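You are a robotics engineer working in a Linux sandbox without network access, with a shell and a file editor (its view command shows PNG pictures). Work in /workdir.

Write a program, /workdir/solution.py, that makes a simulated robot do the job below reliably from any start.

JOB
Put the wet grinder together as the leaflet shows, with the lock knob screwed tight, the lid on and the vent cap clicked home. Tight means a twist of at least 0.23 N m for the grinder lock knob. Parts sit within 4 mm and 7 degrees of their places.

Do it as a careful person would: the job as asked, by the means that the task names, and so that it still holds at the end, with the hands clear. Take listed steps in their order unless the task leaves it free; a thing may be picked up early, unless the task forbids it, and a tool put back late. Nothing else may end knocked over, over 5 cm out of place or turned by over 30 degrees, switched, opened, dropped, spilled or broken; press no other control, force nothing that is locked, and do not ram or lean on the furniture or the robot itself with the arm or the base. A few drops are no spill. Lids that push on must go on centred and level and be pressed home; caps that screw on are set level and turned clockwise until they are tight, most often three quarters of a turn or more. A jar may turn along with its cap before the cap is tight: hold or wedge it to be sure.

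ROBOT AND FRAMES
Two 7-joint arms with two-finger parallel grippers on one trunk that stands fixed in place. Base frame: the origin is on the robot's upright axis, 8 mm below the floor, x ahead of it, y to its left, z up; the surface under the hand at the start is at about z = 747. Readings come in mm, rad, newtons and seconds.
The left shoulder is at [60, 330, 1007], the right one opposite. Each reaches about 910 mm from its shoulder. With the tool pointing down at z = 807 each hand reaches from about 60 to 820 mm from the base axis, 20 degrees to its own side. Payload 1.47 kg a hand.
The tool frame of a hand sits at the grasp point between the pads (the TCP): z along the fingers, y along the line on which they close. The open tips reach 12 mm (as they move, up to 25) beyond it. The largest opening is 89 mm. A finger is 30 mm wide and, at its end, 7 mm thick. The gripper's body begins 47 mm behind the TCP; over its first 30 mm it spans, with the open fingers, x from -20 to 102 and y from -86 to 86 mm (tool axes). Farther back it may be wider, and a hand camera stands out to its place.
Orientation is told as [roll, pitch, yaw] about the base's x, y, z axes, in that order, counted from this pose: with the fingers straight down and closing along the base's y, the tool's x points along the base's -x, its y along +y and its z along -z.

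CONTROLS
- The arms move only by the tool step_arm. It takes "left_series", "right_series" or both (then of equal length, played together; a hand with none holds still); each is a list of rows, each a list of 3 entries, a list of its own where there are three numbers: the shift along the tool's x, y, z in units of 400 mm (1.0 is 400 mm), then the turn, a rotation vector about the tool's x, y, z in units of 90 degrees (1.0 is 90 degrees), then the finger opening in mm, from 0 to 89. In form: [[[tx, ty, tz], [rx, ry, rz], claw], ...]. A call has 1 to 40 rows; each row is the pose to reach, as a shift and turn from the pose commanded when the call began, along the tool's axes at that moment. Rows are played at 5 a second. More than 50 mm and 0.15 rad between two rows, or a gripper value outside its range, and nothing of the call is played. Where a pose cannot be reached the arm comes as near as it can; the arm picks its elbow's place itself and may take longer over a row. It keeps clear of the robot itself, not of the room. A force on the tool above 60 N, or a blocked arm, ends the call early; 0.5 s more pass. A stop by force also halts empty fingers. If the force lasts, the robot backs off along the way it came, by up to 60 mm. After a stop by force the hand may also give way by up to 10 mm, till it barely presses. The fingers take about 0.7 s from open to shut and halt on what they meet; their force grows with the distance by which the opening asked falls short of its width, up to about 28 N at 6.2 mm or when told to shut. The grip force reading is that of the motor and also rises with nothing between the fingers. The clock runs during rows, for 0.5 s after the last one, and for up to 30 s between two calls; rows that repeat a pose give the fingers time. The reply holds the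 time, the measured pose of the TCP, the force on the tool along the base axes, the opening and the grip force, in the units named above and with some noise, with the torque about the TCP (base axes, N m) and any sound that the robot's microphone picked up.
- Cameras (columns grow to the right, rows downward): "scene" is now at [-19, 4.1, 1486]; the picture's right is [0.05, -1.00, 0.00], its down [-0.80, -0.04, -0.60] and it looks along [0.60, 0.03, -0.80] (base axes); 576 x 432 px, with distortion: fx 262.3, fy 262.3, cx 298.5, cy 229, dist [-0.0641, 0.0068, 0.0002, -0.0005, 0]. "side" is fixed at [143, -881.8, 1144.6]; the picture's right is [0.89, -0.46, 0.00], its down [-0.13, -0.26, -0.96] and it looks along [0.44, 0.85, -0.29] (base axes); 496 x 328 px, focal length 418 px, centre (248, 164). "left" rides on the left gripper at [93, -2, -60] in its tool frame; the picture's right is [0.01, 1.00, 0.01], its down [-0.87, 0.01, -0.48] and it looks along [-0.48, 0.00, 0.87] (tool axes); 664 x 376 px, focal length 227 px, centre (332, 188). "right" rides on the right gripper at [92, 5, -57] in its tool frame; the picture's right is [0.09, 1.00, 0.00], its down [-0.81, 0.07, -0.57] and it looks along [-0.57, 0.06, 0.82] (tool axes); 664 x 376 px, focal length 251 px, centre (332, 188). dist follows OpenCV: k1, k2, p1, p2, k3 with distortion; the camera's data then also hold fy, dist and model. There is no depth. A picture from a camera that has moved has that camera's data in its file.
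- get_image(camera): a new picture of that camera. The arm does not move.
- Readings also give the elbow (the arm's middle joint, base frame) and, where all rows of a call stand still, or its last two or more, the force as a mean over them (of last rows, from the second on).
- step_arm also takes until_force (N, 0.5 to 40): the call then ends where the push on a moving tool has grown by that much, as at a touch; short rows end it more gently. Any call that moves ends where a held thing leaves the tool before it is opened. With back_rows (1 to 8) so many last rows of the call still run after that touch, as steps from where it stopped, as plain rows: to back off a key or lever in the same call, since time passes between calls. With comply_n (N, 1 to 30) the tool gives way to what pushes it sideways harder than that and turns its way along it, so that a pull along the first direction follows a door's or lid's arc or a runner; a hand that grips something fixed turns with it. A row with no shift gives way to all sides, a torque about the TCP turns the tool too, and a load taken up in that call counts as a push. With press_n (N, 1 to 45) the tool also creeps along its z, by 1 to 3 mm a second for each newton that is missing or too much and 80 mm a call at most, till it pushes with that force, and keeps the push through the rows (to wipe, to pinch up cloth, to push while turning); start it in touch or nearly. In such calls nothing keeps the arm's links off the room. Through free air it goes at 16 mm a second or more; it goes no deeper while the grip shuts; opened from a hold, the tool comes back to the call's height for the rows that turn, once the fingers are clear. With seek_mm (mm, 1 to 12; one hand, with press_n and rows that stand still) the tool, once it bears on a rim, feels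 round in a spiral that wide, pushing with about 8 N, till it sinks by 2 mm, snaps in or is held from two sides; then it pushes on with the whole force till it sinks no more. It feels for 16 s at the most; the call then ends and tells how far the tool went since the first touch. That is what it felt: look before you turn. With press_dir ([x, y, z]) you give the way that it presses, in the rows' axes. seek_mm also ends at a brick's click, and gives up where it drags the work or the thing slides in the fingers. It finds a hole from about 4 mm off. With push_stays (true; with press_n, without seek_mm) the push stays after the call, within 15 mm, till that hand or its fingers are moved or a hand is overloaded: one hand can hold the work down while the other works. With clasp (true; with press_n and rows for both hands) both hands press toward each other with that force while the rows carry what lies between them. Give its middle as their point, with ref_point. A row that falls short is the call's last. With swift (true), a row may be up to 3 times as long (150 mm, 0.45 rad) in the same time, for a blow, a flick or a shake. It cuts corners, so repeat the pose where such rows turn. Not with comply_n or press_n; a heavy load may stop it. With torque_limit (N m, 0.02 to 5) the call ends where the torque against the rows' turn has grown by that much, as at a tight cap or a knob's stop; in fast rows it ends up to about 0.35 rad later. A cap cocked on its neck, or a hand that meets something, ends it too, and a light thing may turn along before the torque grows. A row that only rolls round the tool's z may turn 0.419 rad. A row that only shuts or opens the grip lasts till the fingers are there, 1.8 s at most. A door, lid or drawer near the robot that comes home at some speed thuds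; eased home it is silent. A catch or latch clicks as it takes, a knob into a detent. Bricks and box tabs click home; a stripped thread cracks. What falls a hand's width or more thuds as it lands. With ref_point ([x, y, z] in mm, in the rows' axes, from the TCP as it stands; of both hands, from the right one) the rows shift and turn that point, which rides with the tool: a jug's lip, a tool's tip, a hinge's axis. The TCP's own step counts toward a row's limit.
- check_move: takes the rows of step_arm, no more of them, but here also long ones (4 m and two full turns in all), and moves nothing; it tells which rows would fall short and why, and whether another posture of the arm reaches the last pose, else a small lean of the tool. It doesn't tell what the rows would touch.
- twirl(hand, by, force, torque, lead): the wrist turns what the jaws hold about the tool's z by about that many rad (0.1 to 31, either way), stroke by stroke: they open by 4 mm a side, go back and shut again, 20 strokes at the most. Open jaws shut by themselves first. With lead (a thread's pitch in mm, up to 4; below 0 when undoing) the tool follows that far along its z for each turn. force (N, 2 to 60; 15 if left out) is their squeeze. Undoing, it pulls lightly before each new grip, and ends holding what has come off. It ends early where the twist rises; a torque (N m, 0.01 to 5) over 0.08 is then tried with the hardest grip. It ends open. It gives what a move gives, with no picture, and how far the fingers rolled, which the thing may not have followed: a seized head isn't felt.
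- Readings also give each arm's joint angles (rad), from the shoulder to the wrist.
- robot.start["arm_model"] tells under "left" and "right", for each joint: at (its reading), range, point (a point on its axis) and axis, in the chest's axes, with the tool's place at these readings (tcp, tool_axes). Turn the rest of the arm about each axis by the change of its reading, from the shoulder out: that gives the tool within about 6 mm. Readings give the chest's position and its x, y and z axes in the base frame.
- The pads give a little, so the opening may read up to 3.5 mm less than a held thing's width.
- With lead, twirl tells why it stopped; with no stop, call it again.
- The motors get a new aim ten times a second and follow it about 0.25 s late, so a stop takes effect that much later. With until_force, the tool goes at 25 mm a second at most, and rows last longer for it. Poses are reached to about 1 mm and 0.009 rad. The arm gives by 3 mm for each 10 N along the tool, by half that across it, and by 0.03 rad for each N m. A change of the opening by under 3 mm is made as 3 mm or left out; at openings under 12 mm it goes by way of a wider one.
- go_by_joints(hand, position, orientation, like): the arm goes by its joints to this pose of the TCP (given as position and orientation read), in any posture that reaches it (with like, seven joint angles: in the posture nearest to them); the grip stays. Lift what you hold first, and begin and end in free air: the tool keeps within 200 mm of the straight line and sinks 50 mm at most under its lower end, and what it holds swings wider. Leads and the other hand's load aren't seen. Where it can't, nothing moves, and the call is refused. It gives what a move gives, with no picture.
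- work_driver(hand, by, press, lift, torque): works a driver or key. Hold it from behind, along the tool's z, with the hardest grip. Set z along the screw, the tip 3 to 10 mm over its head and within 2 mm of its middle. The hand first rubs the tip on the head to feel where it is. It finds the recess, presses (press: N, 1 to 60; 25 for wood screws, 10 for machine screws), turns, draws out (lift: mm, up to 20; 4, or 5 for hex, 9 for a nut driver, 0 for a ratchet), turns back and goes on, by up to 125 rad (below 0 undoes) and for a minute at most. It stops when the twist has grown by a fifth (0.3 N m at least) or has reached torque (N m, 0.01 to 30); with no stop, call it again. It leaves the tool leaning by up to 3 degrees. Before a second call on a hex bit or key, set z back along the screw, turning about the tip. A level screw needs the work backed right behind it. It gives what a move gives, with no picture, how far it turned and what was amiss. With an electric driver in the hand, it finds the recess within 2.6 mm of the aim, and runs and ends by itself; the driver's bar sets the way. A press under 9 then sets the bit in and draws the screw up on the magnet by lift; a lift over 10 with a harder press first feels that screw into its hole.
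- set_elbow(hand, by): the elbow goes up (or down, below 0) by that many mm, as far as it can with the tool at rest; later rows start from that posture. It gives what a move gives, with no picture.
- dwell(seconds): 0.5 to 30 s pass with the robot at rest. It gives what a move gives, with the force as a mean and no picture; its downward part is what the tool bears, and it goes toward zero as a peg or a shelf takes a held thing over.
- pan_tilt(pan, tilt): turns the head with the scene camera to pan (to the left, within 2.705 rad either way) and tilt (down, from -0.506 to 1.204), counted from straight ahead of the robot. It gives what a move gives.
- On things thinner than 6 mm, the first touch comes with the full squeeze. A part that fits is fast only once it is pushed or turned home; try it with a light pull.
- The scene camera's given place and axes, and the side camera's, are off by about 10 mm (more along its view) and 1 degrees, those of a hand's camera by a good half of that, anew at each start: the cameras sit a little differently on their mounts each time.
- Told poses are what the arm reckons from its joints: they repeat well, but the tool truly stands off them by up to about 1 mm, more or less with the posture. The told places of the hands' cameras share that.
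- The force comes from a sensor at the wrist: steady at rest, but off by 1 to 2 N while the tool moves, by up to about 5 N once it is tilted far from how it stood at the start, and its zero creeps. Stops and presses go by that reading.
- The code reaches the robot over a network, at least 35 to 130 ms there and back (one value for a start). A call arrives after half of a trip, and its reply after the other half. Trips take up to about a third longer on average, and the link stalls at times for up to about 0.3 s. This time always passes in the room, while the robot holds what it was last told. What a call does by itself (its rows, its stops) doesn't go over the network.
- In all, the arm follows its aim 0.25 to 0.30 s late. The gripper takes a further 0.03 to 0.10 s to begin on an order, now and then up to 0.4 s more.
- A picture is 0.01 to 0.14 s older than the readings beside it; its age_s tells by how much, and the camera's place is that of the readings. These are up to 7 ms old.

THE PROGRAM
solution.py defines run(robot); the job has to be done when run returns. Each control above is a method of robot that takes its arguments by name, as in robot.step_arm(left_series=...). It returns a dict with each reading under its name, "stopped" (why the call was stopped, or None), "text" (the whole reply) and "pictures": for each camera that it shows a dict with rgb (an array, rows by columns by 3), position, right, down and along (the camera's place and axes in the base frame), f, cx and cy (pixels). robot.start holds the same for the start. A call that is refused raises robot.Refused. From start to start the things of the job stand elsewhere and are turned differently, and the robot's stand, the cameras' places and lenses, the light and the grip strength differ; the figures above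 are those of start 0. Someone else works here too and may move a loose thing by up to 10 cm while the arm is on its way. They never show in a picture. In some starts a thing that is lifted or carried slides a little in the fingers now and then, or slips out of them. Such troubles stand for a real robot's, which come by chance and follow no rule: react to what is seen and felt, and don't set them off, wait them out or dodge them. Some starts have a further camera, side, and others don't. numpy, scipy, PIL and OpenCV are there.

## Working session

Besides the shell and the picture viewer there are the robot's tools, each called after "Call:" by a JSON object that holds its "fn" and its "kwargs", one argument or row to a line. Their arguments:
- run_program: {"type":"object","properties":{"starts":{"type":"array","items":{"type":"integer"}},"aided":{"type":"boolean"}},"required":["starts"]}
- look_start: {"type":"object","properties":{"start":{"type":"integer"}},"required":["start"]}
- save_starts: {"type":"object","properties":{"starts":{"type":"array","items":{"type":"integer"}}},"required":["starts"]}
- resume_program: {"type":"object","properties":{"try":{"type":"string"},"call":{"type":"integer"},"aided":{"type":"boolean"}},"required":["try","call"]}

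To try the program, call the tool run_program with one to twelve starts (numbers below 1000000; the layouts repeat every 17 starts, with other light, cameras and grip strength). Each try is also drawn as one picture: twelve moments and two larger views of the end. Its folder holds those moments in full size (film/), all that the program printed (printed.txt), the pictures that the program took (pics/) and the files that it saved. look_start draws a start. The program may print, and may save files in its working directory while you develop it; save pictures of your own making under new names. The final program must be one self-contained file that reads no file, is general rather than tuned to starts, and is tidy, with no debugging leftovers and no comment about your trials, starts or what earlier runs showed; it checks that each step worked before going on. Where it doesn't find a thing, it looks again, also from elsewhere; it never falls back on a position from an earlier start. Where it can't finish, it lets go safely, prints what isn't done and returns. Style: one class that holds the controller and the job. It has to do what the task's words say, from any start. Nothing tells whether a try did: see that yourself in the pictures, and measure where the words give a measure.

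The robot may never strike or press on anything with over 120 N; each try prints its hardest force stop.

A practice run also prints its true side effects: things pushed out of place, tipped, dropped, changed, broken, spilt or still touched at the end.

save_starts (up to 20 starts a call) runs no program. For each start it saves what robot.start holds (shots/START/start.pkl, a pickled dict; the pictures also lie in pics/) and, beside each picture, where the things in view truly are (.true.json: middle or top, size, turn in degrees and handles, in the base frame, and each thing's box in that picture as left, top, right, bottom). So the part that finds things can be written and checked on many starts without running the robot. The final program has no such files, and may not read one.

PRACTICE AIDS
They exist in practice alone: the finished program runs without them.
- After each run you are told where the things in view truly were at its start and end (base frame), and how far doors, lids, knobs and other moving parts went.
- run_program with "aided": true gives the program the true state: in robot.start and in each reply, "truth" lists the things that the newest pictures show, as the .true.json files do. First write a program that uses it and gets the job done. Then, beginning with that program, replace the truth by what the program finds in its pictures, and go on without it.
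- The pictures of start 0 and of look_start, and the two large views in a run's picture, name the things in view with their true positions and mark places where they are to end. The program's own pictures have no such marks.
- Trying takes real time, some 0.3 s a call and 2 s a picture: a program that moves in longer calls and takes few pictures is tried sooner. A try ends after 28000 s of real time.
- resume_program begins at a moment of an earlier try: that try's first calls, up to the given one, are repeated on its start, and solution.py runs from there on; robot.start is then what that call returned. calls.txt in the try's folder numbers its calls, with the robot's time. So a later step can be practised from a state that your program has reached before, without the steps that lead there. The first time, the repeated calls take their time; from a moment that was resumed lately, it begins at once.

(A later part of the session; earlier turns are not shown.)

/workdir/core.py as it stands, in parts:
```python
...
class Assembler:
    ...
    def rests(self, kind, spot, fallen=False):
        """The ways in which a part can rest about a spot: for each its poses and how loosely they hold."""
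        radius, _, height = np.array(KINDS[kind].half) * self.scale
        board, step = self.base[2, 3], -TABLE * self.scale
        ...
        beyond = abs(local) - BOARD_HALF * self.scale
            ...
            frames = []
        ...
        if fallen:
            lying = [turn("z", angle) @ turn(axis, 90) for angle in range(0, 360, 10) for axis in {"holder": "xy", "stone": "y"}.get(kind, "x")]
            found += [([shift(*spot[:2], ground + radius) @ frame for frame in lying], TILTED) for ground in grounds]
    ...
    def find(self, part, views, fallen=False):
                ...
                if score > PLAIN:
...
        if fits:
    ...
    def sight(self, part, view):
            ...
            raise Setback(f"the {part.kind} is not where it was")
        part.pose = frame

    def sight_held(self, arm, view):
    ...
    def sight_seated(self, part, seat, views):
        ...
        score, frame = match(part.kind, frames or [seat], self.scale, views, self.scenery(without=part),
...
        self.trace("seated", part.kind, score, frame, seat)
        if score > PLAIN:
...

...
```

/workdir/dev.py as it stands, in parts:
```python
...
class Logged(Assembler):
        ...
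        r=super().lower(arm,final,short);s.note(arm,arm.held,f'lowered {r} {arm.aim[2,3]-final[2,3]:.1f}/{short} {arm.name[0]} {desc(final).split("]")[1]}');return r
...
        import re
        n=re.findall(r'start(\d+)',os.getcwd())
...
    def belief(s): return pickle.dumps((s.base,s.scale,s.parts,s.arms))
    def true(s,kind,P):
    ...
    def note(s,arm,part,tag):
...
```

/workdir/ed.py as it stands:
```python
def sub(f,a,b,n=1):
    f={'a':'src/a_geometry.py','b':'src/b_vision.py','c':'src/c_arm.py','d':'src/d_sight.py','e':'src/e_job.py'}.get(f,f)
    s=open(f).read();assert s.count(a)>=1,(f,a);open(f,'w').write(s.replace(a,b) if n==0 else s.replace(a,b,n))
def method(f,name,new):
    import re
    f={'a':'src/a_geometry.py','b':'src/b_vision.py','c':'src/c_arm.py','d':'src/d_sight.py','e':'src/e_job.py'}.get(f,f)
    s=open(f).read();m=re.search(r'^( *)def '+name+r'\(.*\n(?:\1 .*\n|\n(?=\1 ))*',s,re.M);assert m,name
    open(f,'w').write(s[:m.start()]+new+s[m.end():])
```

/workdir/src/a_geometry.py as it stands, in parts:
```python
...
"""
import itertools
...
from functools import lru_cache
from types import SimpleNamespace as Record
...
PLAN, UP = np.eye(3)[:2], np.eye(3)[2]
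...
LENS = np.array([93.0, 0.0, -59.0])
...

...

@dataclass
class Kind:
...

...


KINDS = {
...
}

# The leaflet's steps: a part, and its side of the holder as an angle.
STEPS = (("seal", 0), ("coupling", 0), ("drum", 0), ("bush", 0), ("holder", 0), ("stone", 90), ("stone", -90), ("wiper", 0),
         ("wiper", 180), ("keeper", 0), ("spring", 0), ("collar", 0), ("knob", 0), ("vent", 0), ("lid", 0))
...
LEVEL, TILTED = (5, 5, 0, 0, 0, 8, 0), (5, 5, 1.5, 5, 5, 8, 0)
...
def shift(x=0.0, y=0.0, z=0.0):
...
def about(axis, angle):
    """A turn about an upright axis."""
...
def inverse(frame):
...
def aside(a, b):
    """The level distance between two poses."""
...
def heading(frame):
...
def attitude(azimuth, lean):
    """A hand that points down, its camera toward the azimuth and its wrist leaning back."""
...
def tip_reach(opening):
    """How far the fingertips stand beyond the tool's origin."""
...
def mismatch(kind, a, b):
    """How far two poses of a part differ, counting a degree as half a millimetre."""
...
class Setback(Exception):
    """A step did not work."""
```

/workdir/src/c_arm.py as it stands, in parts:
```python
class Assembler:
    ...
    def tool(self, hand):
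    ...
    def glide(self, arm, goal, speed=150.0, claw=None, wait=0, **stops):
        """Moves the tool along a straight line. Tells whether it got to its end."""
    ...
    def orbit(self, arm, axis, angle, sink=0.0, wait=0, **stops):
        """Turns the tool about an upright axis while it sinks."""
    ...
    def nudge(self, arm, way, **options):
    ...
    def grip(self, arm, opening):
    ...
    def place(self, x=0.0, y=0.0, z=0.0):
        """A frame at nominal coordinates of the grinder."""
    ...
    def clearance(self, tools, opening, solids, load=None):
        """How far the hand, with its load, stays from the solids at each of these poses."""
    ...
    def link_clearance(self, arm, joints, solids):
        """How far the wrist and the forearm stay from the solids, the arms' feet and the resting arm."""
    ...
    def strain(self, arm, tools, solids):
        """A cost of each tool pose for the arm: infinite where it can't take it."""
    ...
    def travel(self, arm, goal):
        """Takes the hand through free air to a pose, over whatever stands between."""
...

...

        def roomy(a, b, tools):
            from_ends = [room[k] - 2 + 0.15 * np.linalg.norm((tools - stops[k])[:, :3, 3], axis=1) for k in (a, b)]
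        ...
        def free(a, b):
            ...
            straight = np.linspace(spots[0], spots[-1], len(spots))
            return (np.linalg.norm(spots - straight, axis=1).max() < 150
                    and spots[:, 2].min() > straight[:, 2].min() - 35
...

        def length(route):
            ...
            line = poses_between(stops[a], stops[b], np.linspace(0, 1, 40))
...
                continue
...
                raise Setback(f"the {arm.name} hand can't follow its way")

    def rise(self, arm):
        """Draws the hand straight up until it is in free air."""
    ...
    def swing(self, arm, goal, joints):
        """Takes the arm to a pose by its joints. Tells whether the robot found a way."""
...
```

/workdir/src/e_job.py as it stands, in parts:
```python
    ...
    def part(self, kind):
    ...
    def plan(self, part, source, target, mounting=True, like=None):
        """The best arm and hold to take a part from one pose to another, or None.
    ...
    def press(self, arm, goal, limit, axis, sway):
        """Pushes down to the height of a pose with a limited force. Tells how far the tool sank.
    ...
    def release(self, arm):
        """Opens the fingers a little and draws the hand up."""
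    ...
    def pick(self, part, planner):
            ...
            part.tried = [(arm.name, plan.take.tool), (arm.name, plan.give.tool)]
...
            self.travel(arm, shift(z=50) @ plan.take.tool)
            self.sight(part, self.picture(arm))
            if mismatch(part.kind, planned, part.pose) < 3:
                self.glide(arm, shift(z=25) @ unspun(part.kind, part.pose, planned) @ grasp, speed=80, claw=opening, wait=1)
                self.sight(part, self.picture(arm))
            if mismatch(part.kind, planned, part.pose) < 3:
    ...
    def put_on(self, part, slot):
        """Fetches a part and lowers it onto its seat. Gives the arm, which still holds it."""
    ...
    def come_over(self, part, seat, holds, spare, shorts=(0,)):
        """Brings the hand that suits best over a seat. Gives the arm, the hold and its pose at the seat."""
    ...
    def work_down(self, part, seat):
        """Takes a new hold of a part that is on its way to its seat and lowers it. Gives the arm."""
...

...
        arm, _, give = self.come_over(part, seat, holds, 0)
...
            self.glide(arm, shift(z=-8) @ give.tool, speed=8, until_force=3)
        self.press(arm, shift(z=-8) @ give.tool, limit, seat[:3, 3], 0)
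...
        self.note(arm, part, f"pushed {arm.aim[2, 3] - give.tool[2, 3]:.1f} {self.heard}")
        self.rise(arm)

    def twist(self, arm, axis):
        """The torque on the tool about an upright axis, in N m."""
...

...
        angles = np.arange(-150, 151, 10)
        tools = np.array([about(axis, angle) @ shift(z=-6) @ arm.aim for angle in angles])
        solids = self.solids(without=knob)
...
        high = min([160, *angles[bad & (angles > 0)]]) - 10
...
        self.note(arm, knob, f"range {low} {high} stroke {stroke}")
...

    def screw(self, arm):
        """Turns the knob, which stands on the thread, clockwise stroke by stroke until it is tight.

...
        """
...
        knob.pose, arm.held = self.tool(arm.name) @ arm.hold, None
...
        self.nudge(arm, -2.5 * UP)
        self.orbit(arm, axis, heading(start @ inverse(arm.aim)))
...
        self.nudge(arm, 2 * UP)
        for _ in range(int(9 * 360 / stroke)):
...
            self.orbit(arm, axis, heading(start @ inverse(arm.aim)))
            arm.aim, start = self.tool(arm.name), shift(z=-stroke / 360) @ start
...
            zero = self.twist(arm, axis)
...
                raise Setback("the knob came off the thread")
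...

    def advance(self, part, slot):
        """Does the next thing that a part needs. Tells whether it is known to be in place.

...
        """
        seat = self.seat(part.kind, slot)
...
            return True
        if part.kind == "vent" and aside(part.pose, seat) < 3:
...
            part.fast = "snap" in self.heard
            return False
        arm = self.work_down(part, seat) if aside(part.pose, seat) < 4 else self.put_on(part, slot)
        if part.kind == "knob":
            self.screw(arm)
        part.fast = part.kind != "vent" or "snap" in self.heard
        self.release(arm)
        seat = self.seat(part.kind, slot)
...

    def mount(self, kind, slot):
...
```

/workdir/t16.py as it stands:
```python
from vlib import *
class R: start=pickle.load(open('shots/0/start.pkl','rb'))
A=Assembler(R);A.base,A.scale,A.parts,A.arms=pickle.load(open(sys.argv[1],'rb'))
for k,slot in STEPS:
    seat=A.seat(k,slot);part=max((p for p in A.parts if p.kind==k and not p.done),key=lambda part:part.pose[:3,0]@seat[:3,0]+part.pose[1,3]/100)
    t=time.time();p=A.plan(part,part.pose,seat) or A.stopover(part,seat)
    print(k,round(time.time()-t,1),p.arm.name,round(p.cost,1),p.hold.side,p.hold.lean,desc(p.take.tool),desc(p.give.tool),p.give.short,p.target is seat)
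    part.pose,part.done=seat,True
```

```bash
cd /workdir && cat > lg.sh <<'E'
#!/bin/bash
# run from-call to-call [width]
f=$(ls /workdir/runs/$1/log.txt)
awk -v a=$2 -v b=$3 '$1+0>=a && $1+0<=b' $f | sed -E "s/stopped in row ([0-9]+) \([a-z ]*\): the (force|torque)[a-z ;]*/STOP\1/; s/\{'until_force': ([0-9.]*)\}/u\1/; s/\{'torque_limit': ([0-9.]*)\}/T\1/; s/step_ //; s/ lean / /; s/ roll / /; s/, /,/g; s/  +/ /g; s/^([0-9]+) [0-9.]+/\1/" | cut -c1-${4:-130} | head -${5:-70}
E
python - <<'E'
from ed import *
import re
s=open('src/a_geometry.py').read()
a=s.index('# half: half sizes');b=s.index("# The leaflet's steps")
s=s[:a]+'''
@dataclass
class Kind:
    """What is known of one kind of part."""

    half: tuple             # half sizes
    seat: float             # height of its middle when it is mounted
    hover: float            # height from which it is lowered
    gates: tuple            # heights at which it enters something
    lean: float             # the best lean of the hand that holds it
    dip: float              # how deep the fingertips reach, from its middle
    slack: float            # how far above its seat it may be let go if it sticks
    shorts: tuple = (0,)    # heights above its seat from which it slides home by itself
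    sway: float = 6         # how far it is twisted to and fro under a push
    period: float = 1       # the turn after which it looks the same
    push: float = GENTLE    # the hardest push while it is held
    spare: float = 14       # how much wider than the part the fingers open
    blur: float = 0         # how much too high it may seem on its seat


KINDS = {
    "seal": Kind((16.9, 16.9, 5.65), 56.8, 240, (223.6, 168.6), 52, -4.0, 95, shorts=(0, 70), sway=10, push=22),
    "coupling": Kind((23.5, 23.5, 8.5), 71.0, 243, (226.5, 171.5), 38, -6.5, 75, shorts=(0, 12, 24, 36, 48, 60), period=30),
    "drum": Kind((88.4, 88.4, 46.1), 125.3, 280, (264.1, 209.1), 32, -8.0, 30, sway=4),
    "bush": Kind((20.7, 20.7, 5.65), 104.0, 240, (223.6, 155.0), 35, -4.0, 48, shorts=(14, 21, 28, 36, 45)),
    "holder": Kind((27.7, 27.7, 27.3), 136.9, 262, (245.3, 200.0, 176.0, 145.0), 30, 0.0, 5, sway=3, period=180),
    "stone": Kind((27.2, 31.0, 31.0), 129.2, 218, (171.5,), 5, -9.0, 12, shorts=(0, 6), sway=2, period=360),
    "wiper": Kind((30.0, 5.65, 31.5), 132.6, 219, (184.0,), 15, 8.0, 25, shorts=(0, 6, 12, 18, 24), sway=2, period=360, spare=8),
    "keeper": Kind((27.2, 27.2, 5.2), 169.2, 240, (223.2,), 30, -3.7, 35),
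    "spring": Kind((8.5, 8.5, 10.35), 184.7, 245, (228.4,), 28, -7.0, 20, blur=9),
    "collar": Kind((13.1, 13.1, 5.2), 200.3, 240, (223.2,), 26, -3.7, 10),
    "knob": Kind((16.9, 16.9, 12.2), 217.3, 247, (230.2,), 28, -8.0, 9, sway=0, period=45),
    "lid": Kind((91.0, 91.0, 21.6), 185.0, 262, (222.0, 190.0), 32, 9.0, 2.5, sway=4, push=10),
    "vent": Kind((23.5, 23.5, 7.5), 137.2, 160, (141.5,), 15, -3.0, 3, sway=0, push=22),
}

'''+s[b:]
s=s.replace('import itertools\n','import itertools\nfrom dataclasses import dataclass\n').replace('WIDE_OPEN, GENTLE = 89.0, 7.0','WIDE_OPEN, GENTLE, TIGHT = 89.0, 7.0, 0.42').replace('ROUGH_BOARD, CELL = 753.0, 3.0','ROUGH_BOARD, CELL, PLAIN = 753.0, 3.0, 0.1')
open('src/a_geometry.py','w').write(s)
sub('d','KINDS[kind].plain','PLAIN',0);sub('d','spec.plain','PLAIN',0)
sub('d','''fits.append((score * worth ** 1.5 * 0.6 ** doubts, frame))''','''fits.append((score * worth ** 1.5 * 0.6 ** doubts * (1 if spread is LEVEL else 0.85), frame))''')
sub('d','''for axis in "xy"[:1 + (kind == "holder")]]''','''for axis in {"holder": "xy", "stone": "y"}.get(kind, "x")]''')
sub('d','''heights[:, None] * UP, (0.1, 0.1, 3, 0.15, 0.15, 3, 0))''','''heights[:, None] * UP, (0.1, 0.1, 1, 0.15, 0.15, 3, 0), favour=0.2)''')
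sub('d','''            part.pose = frame
        return score > PLAIN''','''            height = frame[2, 3] - seat[2, 3]
            part.pose = shift(z=-height if height < spec.blur else 0) @ frame
        return score > PLAIN''')
sub('c','''            return (np.linalg.norm(spots - straight, axis=1).max() < 150
                    and spots[:, 2].min() > straight[:, 2].min() - 35
                    and self.link_clearance(arm, path, solids).min() > 0 and roomy(a, b, tools))
''','''            return (np.linalg.norm(spots - straight, axis=1).max() < 150
                    and spots[:, 2].min() > straight[:, 2].min() - 35
                    and self.link_clearance(arm, path, solids).min() > 0 and (upright(a, b) or roomy(a, b, tools)))
''')
sub('c','''        def roomy(a, b, tools):''','''        def upright(a, b):
            return np.allclose(stops[a][:2], stops[b][:2])

        def roomy(a, b, tools):''')
sub('c','''            if not (self.swing(arm, stops[b], joints[b]) or (roomy(a, b, line) and self.glide(arm, stops[b]))):
                raise''','''            if not upright(a, b) and self.swing(arm, stops[b], joints[b]):
                continue
            if not ((upright(a, b) or roomy(a, b, line)) and self.glide(arm, stops[b])):
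                raise''')
sub('e','''            self.travel(arm, shift(z=50) @ plan.take.tool)
''','''            opening = plan.hold.width + KINDS[part.kind].spare
            self.glide(arm, arm.aim, claw=max(opening, 60))
            self.travel(arm, shift(z=50) @ plan.take.tool)
''')
sub('e''',''' @ grasp, speed=80,
                           claw=plan.hold.width + KINDS[part.kind].spare, wait=1)''',''' @ grasp, speed=80, claw=opening, wait=1)''')
method('e','push_home','''    def push_home(self, part, seat, limit):
        """Presses a part onto its seat with the fingertips, and notes how high it stands."""
        top = KINDS[part.kind].half[2] * self.scale
        holds = [Record(tool=shift(z=top) @ attitude(side, lean) @ shift(15, 0, -tip_reach(0)),
                        width=0, cost=((lean - 20) / 15) ** 2) for lean in range(5, 50, 5) for side in (0, 180)]
        arm, _, give = self.come_over(part, seat, holds, 0)
        if self.glide(arm, shift(z=12) @ give.tool, speed=25, until_force=3):
            self.glide(arm, shift(z=-8) @ give.tool, speed=8, until_force=3)
        self.press(arm, shift(z=-8) @ give.tool, limit, seat[:3, 3], 0)
        part.pose = shift(z=arm.aim[2, 3] - give.tool[2, 3]) @ seat
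        self.note(arm, part, f"pushed {arm.aim[2, 3] - give.tool[2, 3]:.1f} {self.heard}")
        self.rise(arm)
''')
method('e','screw','''    def strokes(self, arm, knob, axis):
        """The pose from which the hand best turns the knob, and the angle of a stroke: whole lobes of it."""
        angles = np.arange(-150, 151, 10)
        tools = np.array([about(axis, angle) @ shift(z=-6) @ arm.aim for angle in angles])
        solids = self.solids(without=knob)
        bad = ~np.isfinite(self.strain(arm, tools, solids)) | (self.clearance(tools, arm.width + 9, solids[11:14]) < 12)
        low = max([-160, *angles[bad & (angles < 0)]]) + 35
        high = min([160, *angles[bad & (angles > 0)]]) - 10
        stroke = np.clip(45 * ((high - low) // 45), 45, 135)
        self.note(arm, knob, f"range {low} {high} stroke {stroke}")
        return about(axis, np.clip(stroke / 2, low + stroke, high)) @ arm.aim, stroke

    def screw(self, arm):
        """Turns the knob, which stands on the thread, clockwise stroke by stroke until it is tight.

        The knob drags the holder through its play on the shaft, so a small turn back centres that again.
        """
        knob, axis, hard = arm.held, self.base[:3, 3], 0
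        knob.pose, arm.held = self.tool(arm.name) @ arm.hold, None
        start, stroke = self.strokes(arm, knob, axis)
        self.nudge(arm, -2.5 * UP)
        self.orbit(arm, axis, heading(start @ inverse(arm.aim)))
        self.orbit(arm, axis, -stroke, torque_limit=TIGHT)
        self.nudge(arm, 2 * UP)
        for _ in range(int(9 * 360 / stroke)):
            self.glide(arm, arm.aim, claw=arm.width + 9)
            self.orbit(arm, axis, heading(start @ inverse(arm.aim)))
            arm.aim, start = self.tool(arm.name), shift(z=-stroke / 360) @ start
            self.glide(arm, start, wait=1)
            zero = self.twist(arm, axis)
            if abs(self.grip(arm, 0) - arm.width) > 4:
                raise Setback("the knob came off the thread")
            stopped = not self.orbit(arm, axis, -stroke, stroke / 360, torque_limit=TIGHT)
            twists = [0, self.twist(arm, axis) - zero]
            while stopped and len(twists) < 8 and min(twists[-2:]) < TIGHT:
                self.orbit(arm, axis, -4, wait=2)
                twists.append(self.twist(arm, axis) - zero)
            hard += max(twists) > 0.75 * TIGHT
            if max(twists) > 0.2: self.note(arm, knob, f"twists {np.round(twists, 2)}")
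            if min(twists[-2:]) > TIGHT or hard == 3:
                self.orbit(arm, axis, 10, wait=1)
                return
        raise Setback("the knob does not get tight")
''')
method('e','advance','''    def advance(self, part, slot):
        """Does the next thing that a part needs. Tells whether it is known to be in place.

        A stone hardly shows against the drum's floor, so for it the height that the hand feels counts.
        """
        seat = self.seat(part.kind, slot)
        if mismatch(part.kind, part.pose, seat) < 3 and part.fast:
            return True
        if part.kind == "vent" and aside(part.pose, seat) < 3:
            self.push_home(part, seat, 38)
            part.fast = "snap" in self.heard
            return False
        arm = self.work_down(part, seat) if aside(part.pose, seat) < 4 else self.put_on(part, slot)
        if part.kind == "knob":
            self.screw(arm)
        part.fast = part.kind != "vent" or "snap" in self.heard
        self.release(arm)
        seat = self.seat(part.kind, slot)
        if part.kind == "stone" and mismatch(part.kind, part.pose, seat) > 3:
            self.push_home(part, seat, GENTLE)
        return part.kind == "stone" and mismatch(part.kind, part.pose, seat) < 3.5
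''')
sub('dev.py','''    def belief(s)''','''    def screw(s,arm):
        import re
        n=re.findall(r'start(\\d+)',os.getcwd())
        if n and int(n[0]) in eval(open('/workdir/noscrew.txt').read()):
            KINDS['knob'].blur=9;return
        super().screw(arm)
    def belief(s)''')
E
echo "[2,3,7,10]" > noscrew.txt; python build.py dev && python t16.py runs/024_start4/state42.pkl | cut -c1-140
```

```text
seal 0.7 left 3.8 0 60 [403.9 258.8 767.5] az -103 lean 60 roll 0 [623.6  33.7 818.8] az -115 lean 60 roll 0 0 True
coupling 0.8 left 2.8 0 40 [374.5 368.7 758.6] az -109 lean 40 roll 0 [620.4  26.8 832.6] az -115 lean 40 roll 0 36 True
drum 0.5 left 0.9 0 35 [593.6 326.7 807.9] az 93 lean 35 roll 0 [612.   27.7 887.3] az -55 lean 35 roll -0 0 True
bush 1.1 left 21.5 0 -30 [292.7 322.4 761.5] az 14 lean -30 roll -1 [616.2  17.9 868.9] az -115 lean -30 roll 0 14 True
holder 0.2 left 1.5 90 40 [318.5 225.6 794.2] az 77 lean 40 roll -0 [608.9  19.5 904.2] az 5 lean 40 roll -0 0 True
stone 1.5 left 0.9 0 0 [455.2   6.9 782.5] az -85 lean -0 roll -18 [613.6  61.7 881.5] az -85 lean 0 roll 0 0 True
stone 1.6 right 1.1 0 0 [447.3 107.4 782.8] az 95 lean -0 roll 12 [621.  -21.2 881.5] az 95 lean 0 roll 0 0 True
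wiper 0.2 left 0.7 180 10 [460.6 -61.4 807.3] az -164 lean 10 roll 0 [667.1  24.7 908.7] az 5 lean 10 roll 0 0 True
wiper 0.2 right 0.1 0 10 [ 464.9 -110.   807.3] az 14 lean 10 roll -0 [560.4  15.1 908.7] az 5 lean 10 roll 0 0 True
keeper 0.5 right 2.0 0 30 [ 509.5 -278.3  768.5] az 104 lean 30 roll 0 [616.   20.1 933. ] az 5 lean 30 roll -0 0 True
spring 0.5 right 2.1 0 28 [ 402.4 -342.6  773.1] az -101 lean 28 roll 0 [612.7  17.  947.9] az 35 lean 28 roll -0 0 True
collar 0.4 right 0.6 0 25 [ 407.7 -412.8  771. ] az -105 lean 25 roll 0 [616.4  19.6 966.6] az 35 lean 25 roll -0 0 True
knob 0.5 right 0.6 0 28 [ 395.4 -186.8  773.4] az 128 lean 28 roll -0 [611.9  16.4 979.1] az 35 lean 28 roll -0 0 True
vent 0.5 right 0.6 0 10 [ 548.5 -385.7  770.4] az -14 lean 10 roll 0 [ 628.2 -125.9  900.5] az 20 lean 10 roll -0 0 True
lid 0.4 right 0.4 0 30 [ 678.8 -274.7  798.2] az -31 lean 30 roll -0 [614.8  18.5 962.1] az 35 lean 30 roll -0 0 True
```

Call:
{"fn": "run_program", "kwargs": {
  "starts": [1,2,3,7,10,14],
  "aided": true
}}

```text
start 1: the program ran to its end; ended at 574 s after 308 calls; force stops 0; side effects: none; picture: runs/025_start1/film.png
truly, at the start (base frame, mm): blue shaft seal middle [458.0, 40.0, 754.0], turned 105.0 degrees; black drive coupling middle [633.0, 196.0, 760.0], turned 118.0 degrees; steel grinder drum middle [807.0, 283.0, 799.0], turned 121.0 degrees; red thrust bush middle [542.0, 338.0, 757.0], turned 169.0 degrees; white stone holder middle [513.0, 245.0, 779.0], turned -131.0 degrees; roller stone middle [592.0, 102.0, 783.0], turned -4.0 degrees; blue batter wiper middle [592.0, -119.0, 784.0], turned 165.0 degrees; roller stone middle [586.0, -3.0, 783.0], turned 177.0 degrees; blue batter wiper middle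 [581.0, -159.0, 784.0], turned 176.0 degrees; yellow keeper disc middle [600.0, -222.0, 756.0], turned -156.0 degrees; pressure spring middle [582.0, -434.0, 762.0], turned -139.0 degrees; brass spring collar middle [476.0, -337.0, 756.0], turned 133.0 degrees; clear grinder lid middle [733.0, -356.0, 774.0], turned -99.0 degrees; grinder lock knob middle [513.0, -470.0, 752.0], turned -2.0 degrees; white vent cap middle [574.0, -320.0, 759.0], turned -143.0 degrees; wet grinder base middle [748.0, -68.0, 865.0], turned -93.0 degrees
truly, at the end (base frame, mm): blue shaft seal middle [751.0, -19.0, 811.0], turned -159.0 degrees; black drive coupling middle [751.0, -20.0, 825.0], turned -153.0 degrees; steel grinder drum middle [751.0, -19.0, 882.0], turned 119.0 degrees; red thrust bush middle [751.0, -19.0, 860.0], turned -134.0 degrees; white stone holder middle [751.0, -19.0, 894.0], turned 87.0 degrees; roller stone middle [592.0, 102.0, 783.0], turned -3.0 degrees; blue batter wiper middle [592.0, -119.0, 784.0], turned 165.0 degrees; roller stone middle [586.0, -3.0, 783.0], turned 177.0 degrees; blue batter wiper middle [582.0, -159.0, 784.0], turned 176.0 degrees; yellow keeper disc middle [600.0, -222.0, 756.0], turned -156.0 degrees; pressure spring middle [582.0, -434.0, 762.0], turned -139.0 degrees; brass spring collar middle [476.0, -337.0, 756.0], turned 133.0 degrees; clear grinder lid middle [733.0, -356.0, 774.0], turned -99.0 degrees; grinder lock knob middle [513.0, -470.0, 752.0], turned -2.0 degrees; white vent cap middle [574.0, -320.0, 759.0], turned -143.0 degrees
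Trying again: the right hand can't follow its way.
Trying again: the left hand can't follow its way.
Trying again: no hold takes the stone to its place.
Trying again: no hold takes the stone to its place.
Trying again: no hold takes the stone to its place.
Stopped because DEV STOP. Not done: stone, stone, wiper, wiper, keeper, spring, collar, knob, vent, lid.

start 2: the program ran to its end; ended at 527 s after 304 calls; force stops 0; side effects: none; picture: runs/025_start2/film.png
truly, at the start (base frame, mm): blue shaft seal middle [444.0, 394.0, 752.0], turned 59.0 degrees; black drive coupling middle [335.0, 175.0, 754.0], turned 63.0 degrees; steel grinder drum middle [623.0, 357.0, 792.0], turned -165.0 degrees; red thrust bush middle [301.0, 280.0, 740.0], turned -51.0 degrees; white stone holder middle [443.0, 318.0, 773.0], turned 145.0 degrees; roller stone middle [449.0, 158.0, 777.0], turned 4.0 degrees; blue batter wiper middle [467.0, -22.0, 778.0], turned -176.0 degrees; roller stone middle [455.0, 68.0, 777.0], turned -176.0 degrees; blue batter wiper middle [454.0, -49.0, 777.0], turned -178.0 degrees; yellow keeper disc middle [453.0, -290.0, 751.0], turned 123.0 degrees; pressure spring middle [634.0, -192.0, 756.0], turned -134.0 degrees; brass spring collar middle [359.0, -212.0, 751.0], turned 150.0 degrees; clear grinder lid middle [634.0, -366.0, 765.0], turned -123.0 degrees; grinder lock knob middle [346.0, -276.0, 748.0], turned 171.0 degrees; white vent cap middle [453.0, -122.0, 753.0], turned -96.0 degrees; green work board middle [537.0, 29.0, 747.0], turned -86.0 degrees
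truly, at the end (base frame, mm): black drive coupling middle [614.0, 72.0, 817.0], turned -146.0 degrees; steel grinder drum middle [614.0, 71.0, 871.0], turned 111.0 degrees; red thrust bush middle [614.0, 71.0, 850.0], turned 76.0 degrees; white stone holder middle [614.0, 71.0, 882.0], turned -86.0 degrees; roller stone middle [618.0, 25.0, 875.0], turned 3.0 degrees; blue batter wiper middle [467.0, -22.0, 778.0], turned -176.0 degrees; roller stone middle [612.0, 118.0, 874.0], turned -177.0 degrees; blue batter wiper middle [454.0, -49.0, 777.0], turned -178.0 degrees; yellow keeper disc middle [453.0, -290.0, 751.0], turned 123.0 degrees; pressure spring middle [635.0, -192.0, 756.0], turned -134.0 degrees; brass spring collar middle [359.0, -212.0, 751.0], turned 150.0 degrees; clear grinder lid middle [634.0, -367.0, 765.0], turned -123.0 degrees; grinder lock knob middle [346.0, -276.0, 748.0], turned 171.0 degrees; white vent cap middle [453.0, -122.0, 753.0], turned -96.0 degrees
Trying again: no hold takes the wiper to its place.
Trying again: no hold takes the wiper to its place.
Trying again: no hold takes the wiper to its place.
Stopped because DEV STOP. Not done: wiper, wiper, keeper, spring, collar, knob, vent, lid.

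start 3: the program ran to its end; ended at 143 s after 76 calls; force stops 0; side effects: none; picture: runs/025_start3/film.png
truly, at the start (base frame, mm): blue shaft seal middle [425.0, 163.0, 749.0], turned 14.0 degrees; black drive coupling middle [364.0, 333.0, 746.0], turned 163.0 degrees; steel grinder drum middle [709.0, 354.0, 790.0], turned -149.0 degrees; red thrust bush middle [359.0, 173.0, 743.0], turned -179.0 degrees; white stone holder middle [380.0, 108.0, 771.0], turned -56.0 degrees; roller stone middle [497.0, 147.0, 774.0], turned -1.0 degrees; blue batter wiper middle [499.0, -23.0, 775.0], turned 174.0 degrees; roller stone middle [495.0, 56.0, 774.0], turned 178.0 degrees; blue batter wiper middle [497.0, -84.0, 776.0], turned 178.0 degrees; yellow keeper disc middle [490.0, -169.0, 748.0], turned 115.0 degrees; pressure spring middle [409.0, -201.0, 754.0], turned -87.0 degrees; brass spring collar middle [526.0, -356.0, 748.0], turned -98.0 degrees; clear grinder lid middle [676.0, -257.0, 765.0], turned -175.0 degrees; grinder lock knob middle [499.0, -311.0, 755.0], turned -152.0 degrees; white vent cap middle [411.0, -104.0, 751.0], turned 89.0 degrees; wet grinder base middle [654.0, -3.0, 854.0], turned -92.0 degrees
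truly, at the end (base frame, mm): blue shaft seal middle [656.0, 45.0, 871.0], turned 146.0 degrees; black drive coupling middle [364.0, 333.0, 746.0], turned 163.0 degrees; steel grinder drum middle [709.0, 354.0, 790.0], turned -149.0 degrees; red thrust bush middle [359.0, 173.0, 743.0], turned -179.0 degrees; white stone holder middle [380.0, 108.0, 771.0], turned -56.0 degrees; roller stone middle [497.0, 147.0, 774.0], turned -2.0 degrees; blue batter wiper middle [499.0, -23.0, 775.0], turned 174.0 degrees; roller stone middle [495.0, 56.0, 774.0], turned 178.0 degrees; blue batter wiper middle [497.0, -84.0, 776.0], turned 178.0 degrees; yellow keeper disc middle [490.0, -169.0, 748.0], turned 115.0 degrees; pressure spring middle [409.0, -201.0, 754.0], turned -87.0 degrees; brass spring collar middle [526.0, -356.0, 748.0], turned -98.0 degrees; clear grinder lid middle [676.0, -257.0, 765.0], turned -175.0 degrees; grinder lock knob middle [499.0, -311.0, 755.0], turned -152.0 degrees; white vent cap middle [411.0, -104.0, 751.0], turned 89.0 degrees; wet grinder base middle [654.0, -3.0, 854.0], turned -92.0 degrees
A view is left out: the left hand has no free way.
A view is left out: the left hand has no free way.
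A view is left out: the left hand has no free way.
A view is left out: the left hand has no free way.
A view is left out: the left hand has no free way.
A view is left out: the left hand has no free way.
A view is left out: the left hand has no free way.
A view is left out: the left hand has no free way.
A view is left out: the left hand has no free way.
A view is left out: the left hand has no free way.
A view is left out: the left hand has no free way.
A view is left out: the left hand has no free way.
A view is left out: the left hand has no free way.
A view is left out: the left hand has no free way.
A view is left out: the left hand has no free way.
Trying again: the seal is not to be seen.
A view is left out: the left hand has no free way.
A view is left out: the left hand has no free way.
A view is left out: the left hand has no free way.
A view is left out: the left hand has no free way.
A view is left out: the left hand has no free way.
A view is left out: the left hand has no free way.
A view is left out: the left hand has no free way.
A view is left out: the left hand has no free way.
A view is left out: the left hand has no free way.
A view is left out: the left hand has no free way.
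Trying again: the seal is not to be seen.
A view is left out: the left hand has no free way.
A view is left out: the left hand has no free way.
A view is left out: the left hand has no free way.
A view is left out: the left hand has no free way.
A view is left out: the left hand has no free way.
A view is left out: the left hand has no free way.
A view is left out: the left hand has no free way.
A view is left out: the left hand has no free way.
A view is left out: the left hand has no free way.
A view is left out: the left hand has no free way.
Trying again: the seal is not to be seen.
Stopped because DEV STOP. Not done: seal, coupling, drum, bush, holder, stone, stone, wiper, wiper, keeper, spring, collar, knob, vent, lid.
The hands stay where they are: the left hand has no free way.

start 7: the program ran to its end; ended at 645 s after 437 calls; force stops 0; side effects: none; picture: runs/025_start7/film.png
truly, at the start (base frame, mm): blue shaft seal middle [526.0, 200.0, 761.0], turned 13.0 degrees; black drive coupling middle [479.0, 282.0, 759.0], turned -66.0 degrees; steel grinder drum middle [727.0, 158.0, 804.0], turned 74.0 degrees; red thrust bush middle [389.0, 224.0, 761.0], turned 124.0 degrees; white stone holder middle [511.0, 73.0, 784.0], turned 84.0 degrees; roller stone middle [463.0, 6.0, 788.0], turned -11.0 degrees; blue batter wiper middle [432.0, -182.0, 789.0], turned 169.0 degrees; roller stone middle [441.0, -103.0, 788.0], turned 169.0 degrees; blue batter wiper middle [423.0, -216.0, 789.0], turned 160.0 degrees; yellow keeper disc middle [316.0, -243.0, 761.0], turned 107.0 degrees; pressure spring middle [303.0, -342.0, 766.0], turned 54.0 degrees; brass spring collar middle [302.0, -507.0, 761.0], turned 108.0 degrees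; clear grinder lid middle [565.0, -457.0, 778.0], turned -171.0 degrees; grinder lock knob middle [312.0, -409.0, 768.0], turned 93.0 degrees; white vent cap middle [427.0, -335.0, 763.0], turned -60.0 degrees; green work board middle [517.0, -149.0, 756.0], turned -101.0 degrees
truly, at the end (base frame, mm): blue shaft seal middle [607.0, -126.0, 815.0], turned 36.0 degrees; black drive coupling middle [607.0, -127.0, 830.0], turned -33.0 degrees; steel grinder drum middle [607.0, -126.0, 888.0], turned 63.0 degrees; red thrust bush middle [608.0, -126.0, 865.0], turned -179.0 degrees; white stone holder middle [607.0, -127.0, 899.0], turned 75.0 degrees; roller stone middle [593.0, -174.0, 891.0], turned -15.0 degrees; blue batter wiper middle [433.0, -179.0, 789.0], turned 169.0 degrees; roller stone middle [619.0, -81.0, 891.0], turned 167.0 degrees; blue batter wiper middle [428.0, -203.0, 785.0], turned 169.0 degrees; yellow keeper disc middle [316.0, -243.0, 761.0], turned 107.0 degrees; pressure spring middle [303.0, -342.0, 766.0], turned 54.0 degrees; brass spring collar middle [302.0, -507.0, 761.0], turned 108.0 degrees; clear grinder lid middle [565.0, -457.0, 778.0], turned -171.0 degrees; grinder lock knob middle [312.0, -409.0, 768.0], turned 93.0 degrees; white vent cap middle [427.0, -335.0, 763.0], turned -60.0 degrees; green checked napkin middle [458.0, -753.0, 761.0], its own corners [[561.0, -799.0, 744.0], [560.0, -697.0, 744.0], [371.0, -726.0, 744.0], [453.0, -870.0, 747.0]], 29% lying open
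Trying again: the left hand can't follow its way.
Trying again: the fingers met something at the wiper.
Trying again: the fingers met something at the wiper.
Trying again: the fingers met something at the wiper.
Stopped because DEV STOP. Not done: wiper, wiper, keeper, spring, collar, knob, vent, lid.

start 10: the program ran to its end; ended at 864 s after 575 calls; force stops 0; side effects: none; picture: runs/025_start10/film.png
truly, at the start (base frame, mm): blue shaft seal middle [302.0, 205.0, 762.0], turned -155.0 degrees; black drive coupling middle [368.0, -168.0, 765.0], turned -25.0 degrees; steel grinder drum middle [571.0, 429.0, 804.0], turned 91.0 degrees; red thrust bush middle [320.0, 284.0, 762.0], turned -28.0 degrees; white stone holder middle [427.0, 360.0, 785.0], turned -83.0 degrees; roller stone middle [415.0, 229.0, 788.0], turned 3.0 degrees; blue batter wiper middle [431.0, 39.0, 790.0], turned -177.0 degrees; roller stone middle [418.0, 134.0, 789.0], turned 8.0 degrees; blue batter wiper middle [436.0, 2.0, 789.0], turned -178.0 degrees; yellow keeper disc middle [463.0, -108.0, 761.0], turned -167.0 degrees; pressure spring middle [435.0, -258.0, 767.0], turned 164.0 degrees; brass spring collar middle [376.0, -88.0, 761.0], turned -15.0 degrees; clear grinder lid middle [625.0, -256.0, 779.0], turned -149.0 degrees; grinder lock knob middle [553.0, -131.0, 769.0], turned 133.0 degrees; white vent cap middle [375.0, 449.0, 764.0], turned 54.0 degrees; green work board middle [505.0, 92.0, 757.0], turned -87.0 degrees
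truly, at the end (base frame, mm): blue shaft seal middle [588.0, 136.0, 816.0], turned -10.0 degrees; black drive coupling middle [587.0, 135.0, 831.0], turned -85.0 degrees; steel grinder drum middle [588.0, 136.0, 888.0], turned -19.0 degrees; red thrust bush middle [588.0, 136.0, 865.0], turned -13.0 degrees; white stone holder middle [588.0, 136.0, 900.0], turned 90.0 degrees; roller stone middle [590.0, 184.0, 892.0], turned -5.0 degrees; blue batter wiper middle [638.0, 136.0, 896.0], turned 0.0 degrees; roller stone middle [585.0, 88.0, 892.0], turned 176.0 degrees; blue batter wiper middle [537.0, 136.0, 896.0], turned -180.0 degrees; yellow keeper disc middle [587.0, 136.0, 934.0], turned -152.0 degrees; pressure spring middle [587.0, 137.0, 950.0], turned 107.0 degrees; brass spring collar middle [587.0, 136.0, 966.0], turned 57.0 degrees; clear grinder lid middle [587.0, 137.0, 951.0], turned -58.0 degrees; grinder lock knob middle [587.0, 136.0, 991.0], turned 86.0 degrees; white vent cap middle [595.0, -17.0, 900.0], turned -93.0 degrees; green checked napkin middle [598.0, -508.0, 762.0], its own corners [[708.0, -527.0, 745.0], [683.0, -428.0, 745.0], [507.0, -503.0, 745.0], [621.0, -622.0, 747.0]], 29% lying open
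The grinder is put together.

start 14: the program ran to its end; ended at 1138 s after 686 calls; force stops 0; side effects: none; picture: runs/025_start14/film.png
truly, at the start (base frame, mm): blue shaft seal middle [294.0, 254.0, 766.0], turned 0.0 degrees; black drive coupling middle [396.0, 449.0, 764.0], turned -27.0 degrees; steel grinder drum middle [571.0, 365.0, 809.0], turned -147.0 degrees; red thrust bush middle [406.0, 370.0, 766.0], turned -6.0 degrees; white stone holder middle [315.0, 141.0, 789.0], turned 63.0 degrees; roller stone middle [415.0, 187.0, 793.0], turned 8.0 degrees; blue batter wiper middle [427.0, 16.0, 793.0], turned -164.0 degrees; roller stone middle [425.0, 87.0, 793.0], turned -175.0 degrees; blue batter wiper middle [426.0, -73.0, 793.0], turned -175.0 degrees; yellow keeper disc middle [456.0, -207.0, 766.0], turned 157.0 degrees; pressure spring middle [474.0, -308.0, 771.0], turned -59.0 degrees; brass spring collar middle [437.0, -390.0, 754.0], turned 150.0 degrees; clear grinder lid middle [625.0, -246.0, 783.0], turned -60.0 degrees; grinder lock knob middle [357.0, -278.0, 773.0], turned 104.0 degrees; white vent cap middle [382.0, -190.0, 768.0], turned 131.0 degrees; wet grinder base middle [595.0, 46.0, 875.0], turned -85.0 degrees
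truly, at the end (base frame, mm): black drive coupling middle [591.0, 95.0, 835.0], turned 92.0 degrees; steel grinder drum middle [591.0, 95.0, 892.0], turned 122.0 degrees; red thrust bush middle [591.0, 95.0, 869.0], turned 115.0 degrees; white stone holder middle [591.0, 95.0, 903.0], turned -89.0 degrees; roller stone middle [593.0, 46.0, 896.0], turned -178.0 degrees; blue batter wiper middle [642.0, 96.0, 899.0], turned 1.0 degrees; roller stone middle [589.0, 143.0, 896.0], turned -177.0 degrees; blue batter wiper middle [540.0, 94.0, 899.0], turned -179.0 degrees; yellow keeper disc middle [591.0, 95.0, 937.0], turned 39.0 degrees; pressure spring middle [591.0, 95.0, 953.0], turned -118.0 degrees; brass spring collar middle [591.0, 95.0, 969.0], turned -87.0 degrees; clear grinder lid middle [591.0, 95.0, 954.0], turned -70.0 degrees; grinder lock knob middle [591.0, 95.0, 987.0], turned -61.0 degrees; white vent cap middle [605.0, -56.0, 904.0], turned 31.0 degrees; green checked napkin middle [628.0, -547.0, 767.0], its own corners [[739.0, -562.0, 749.0], [710.0, -465.0, 749.0], [537.0, -547.0, 749.0], [656.0, -661.0, 752.0]], 29% lying open
Trying again: the left hand has no free way.
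The grinder is put together.
```

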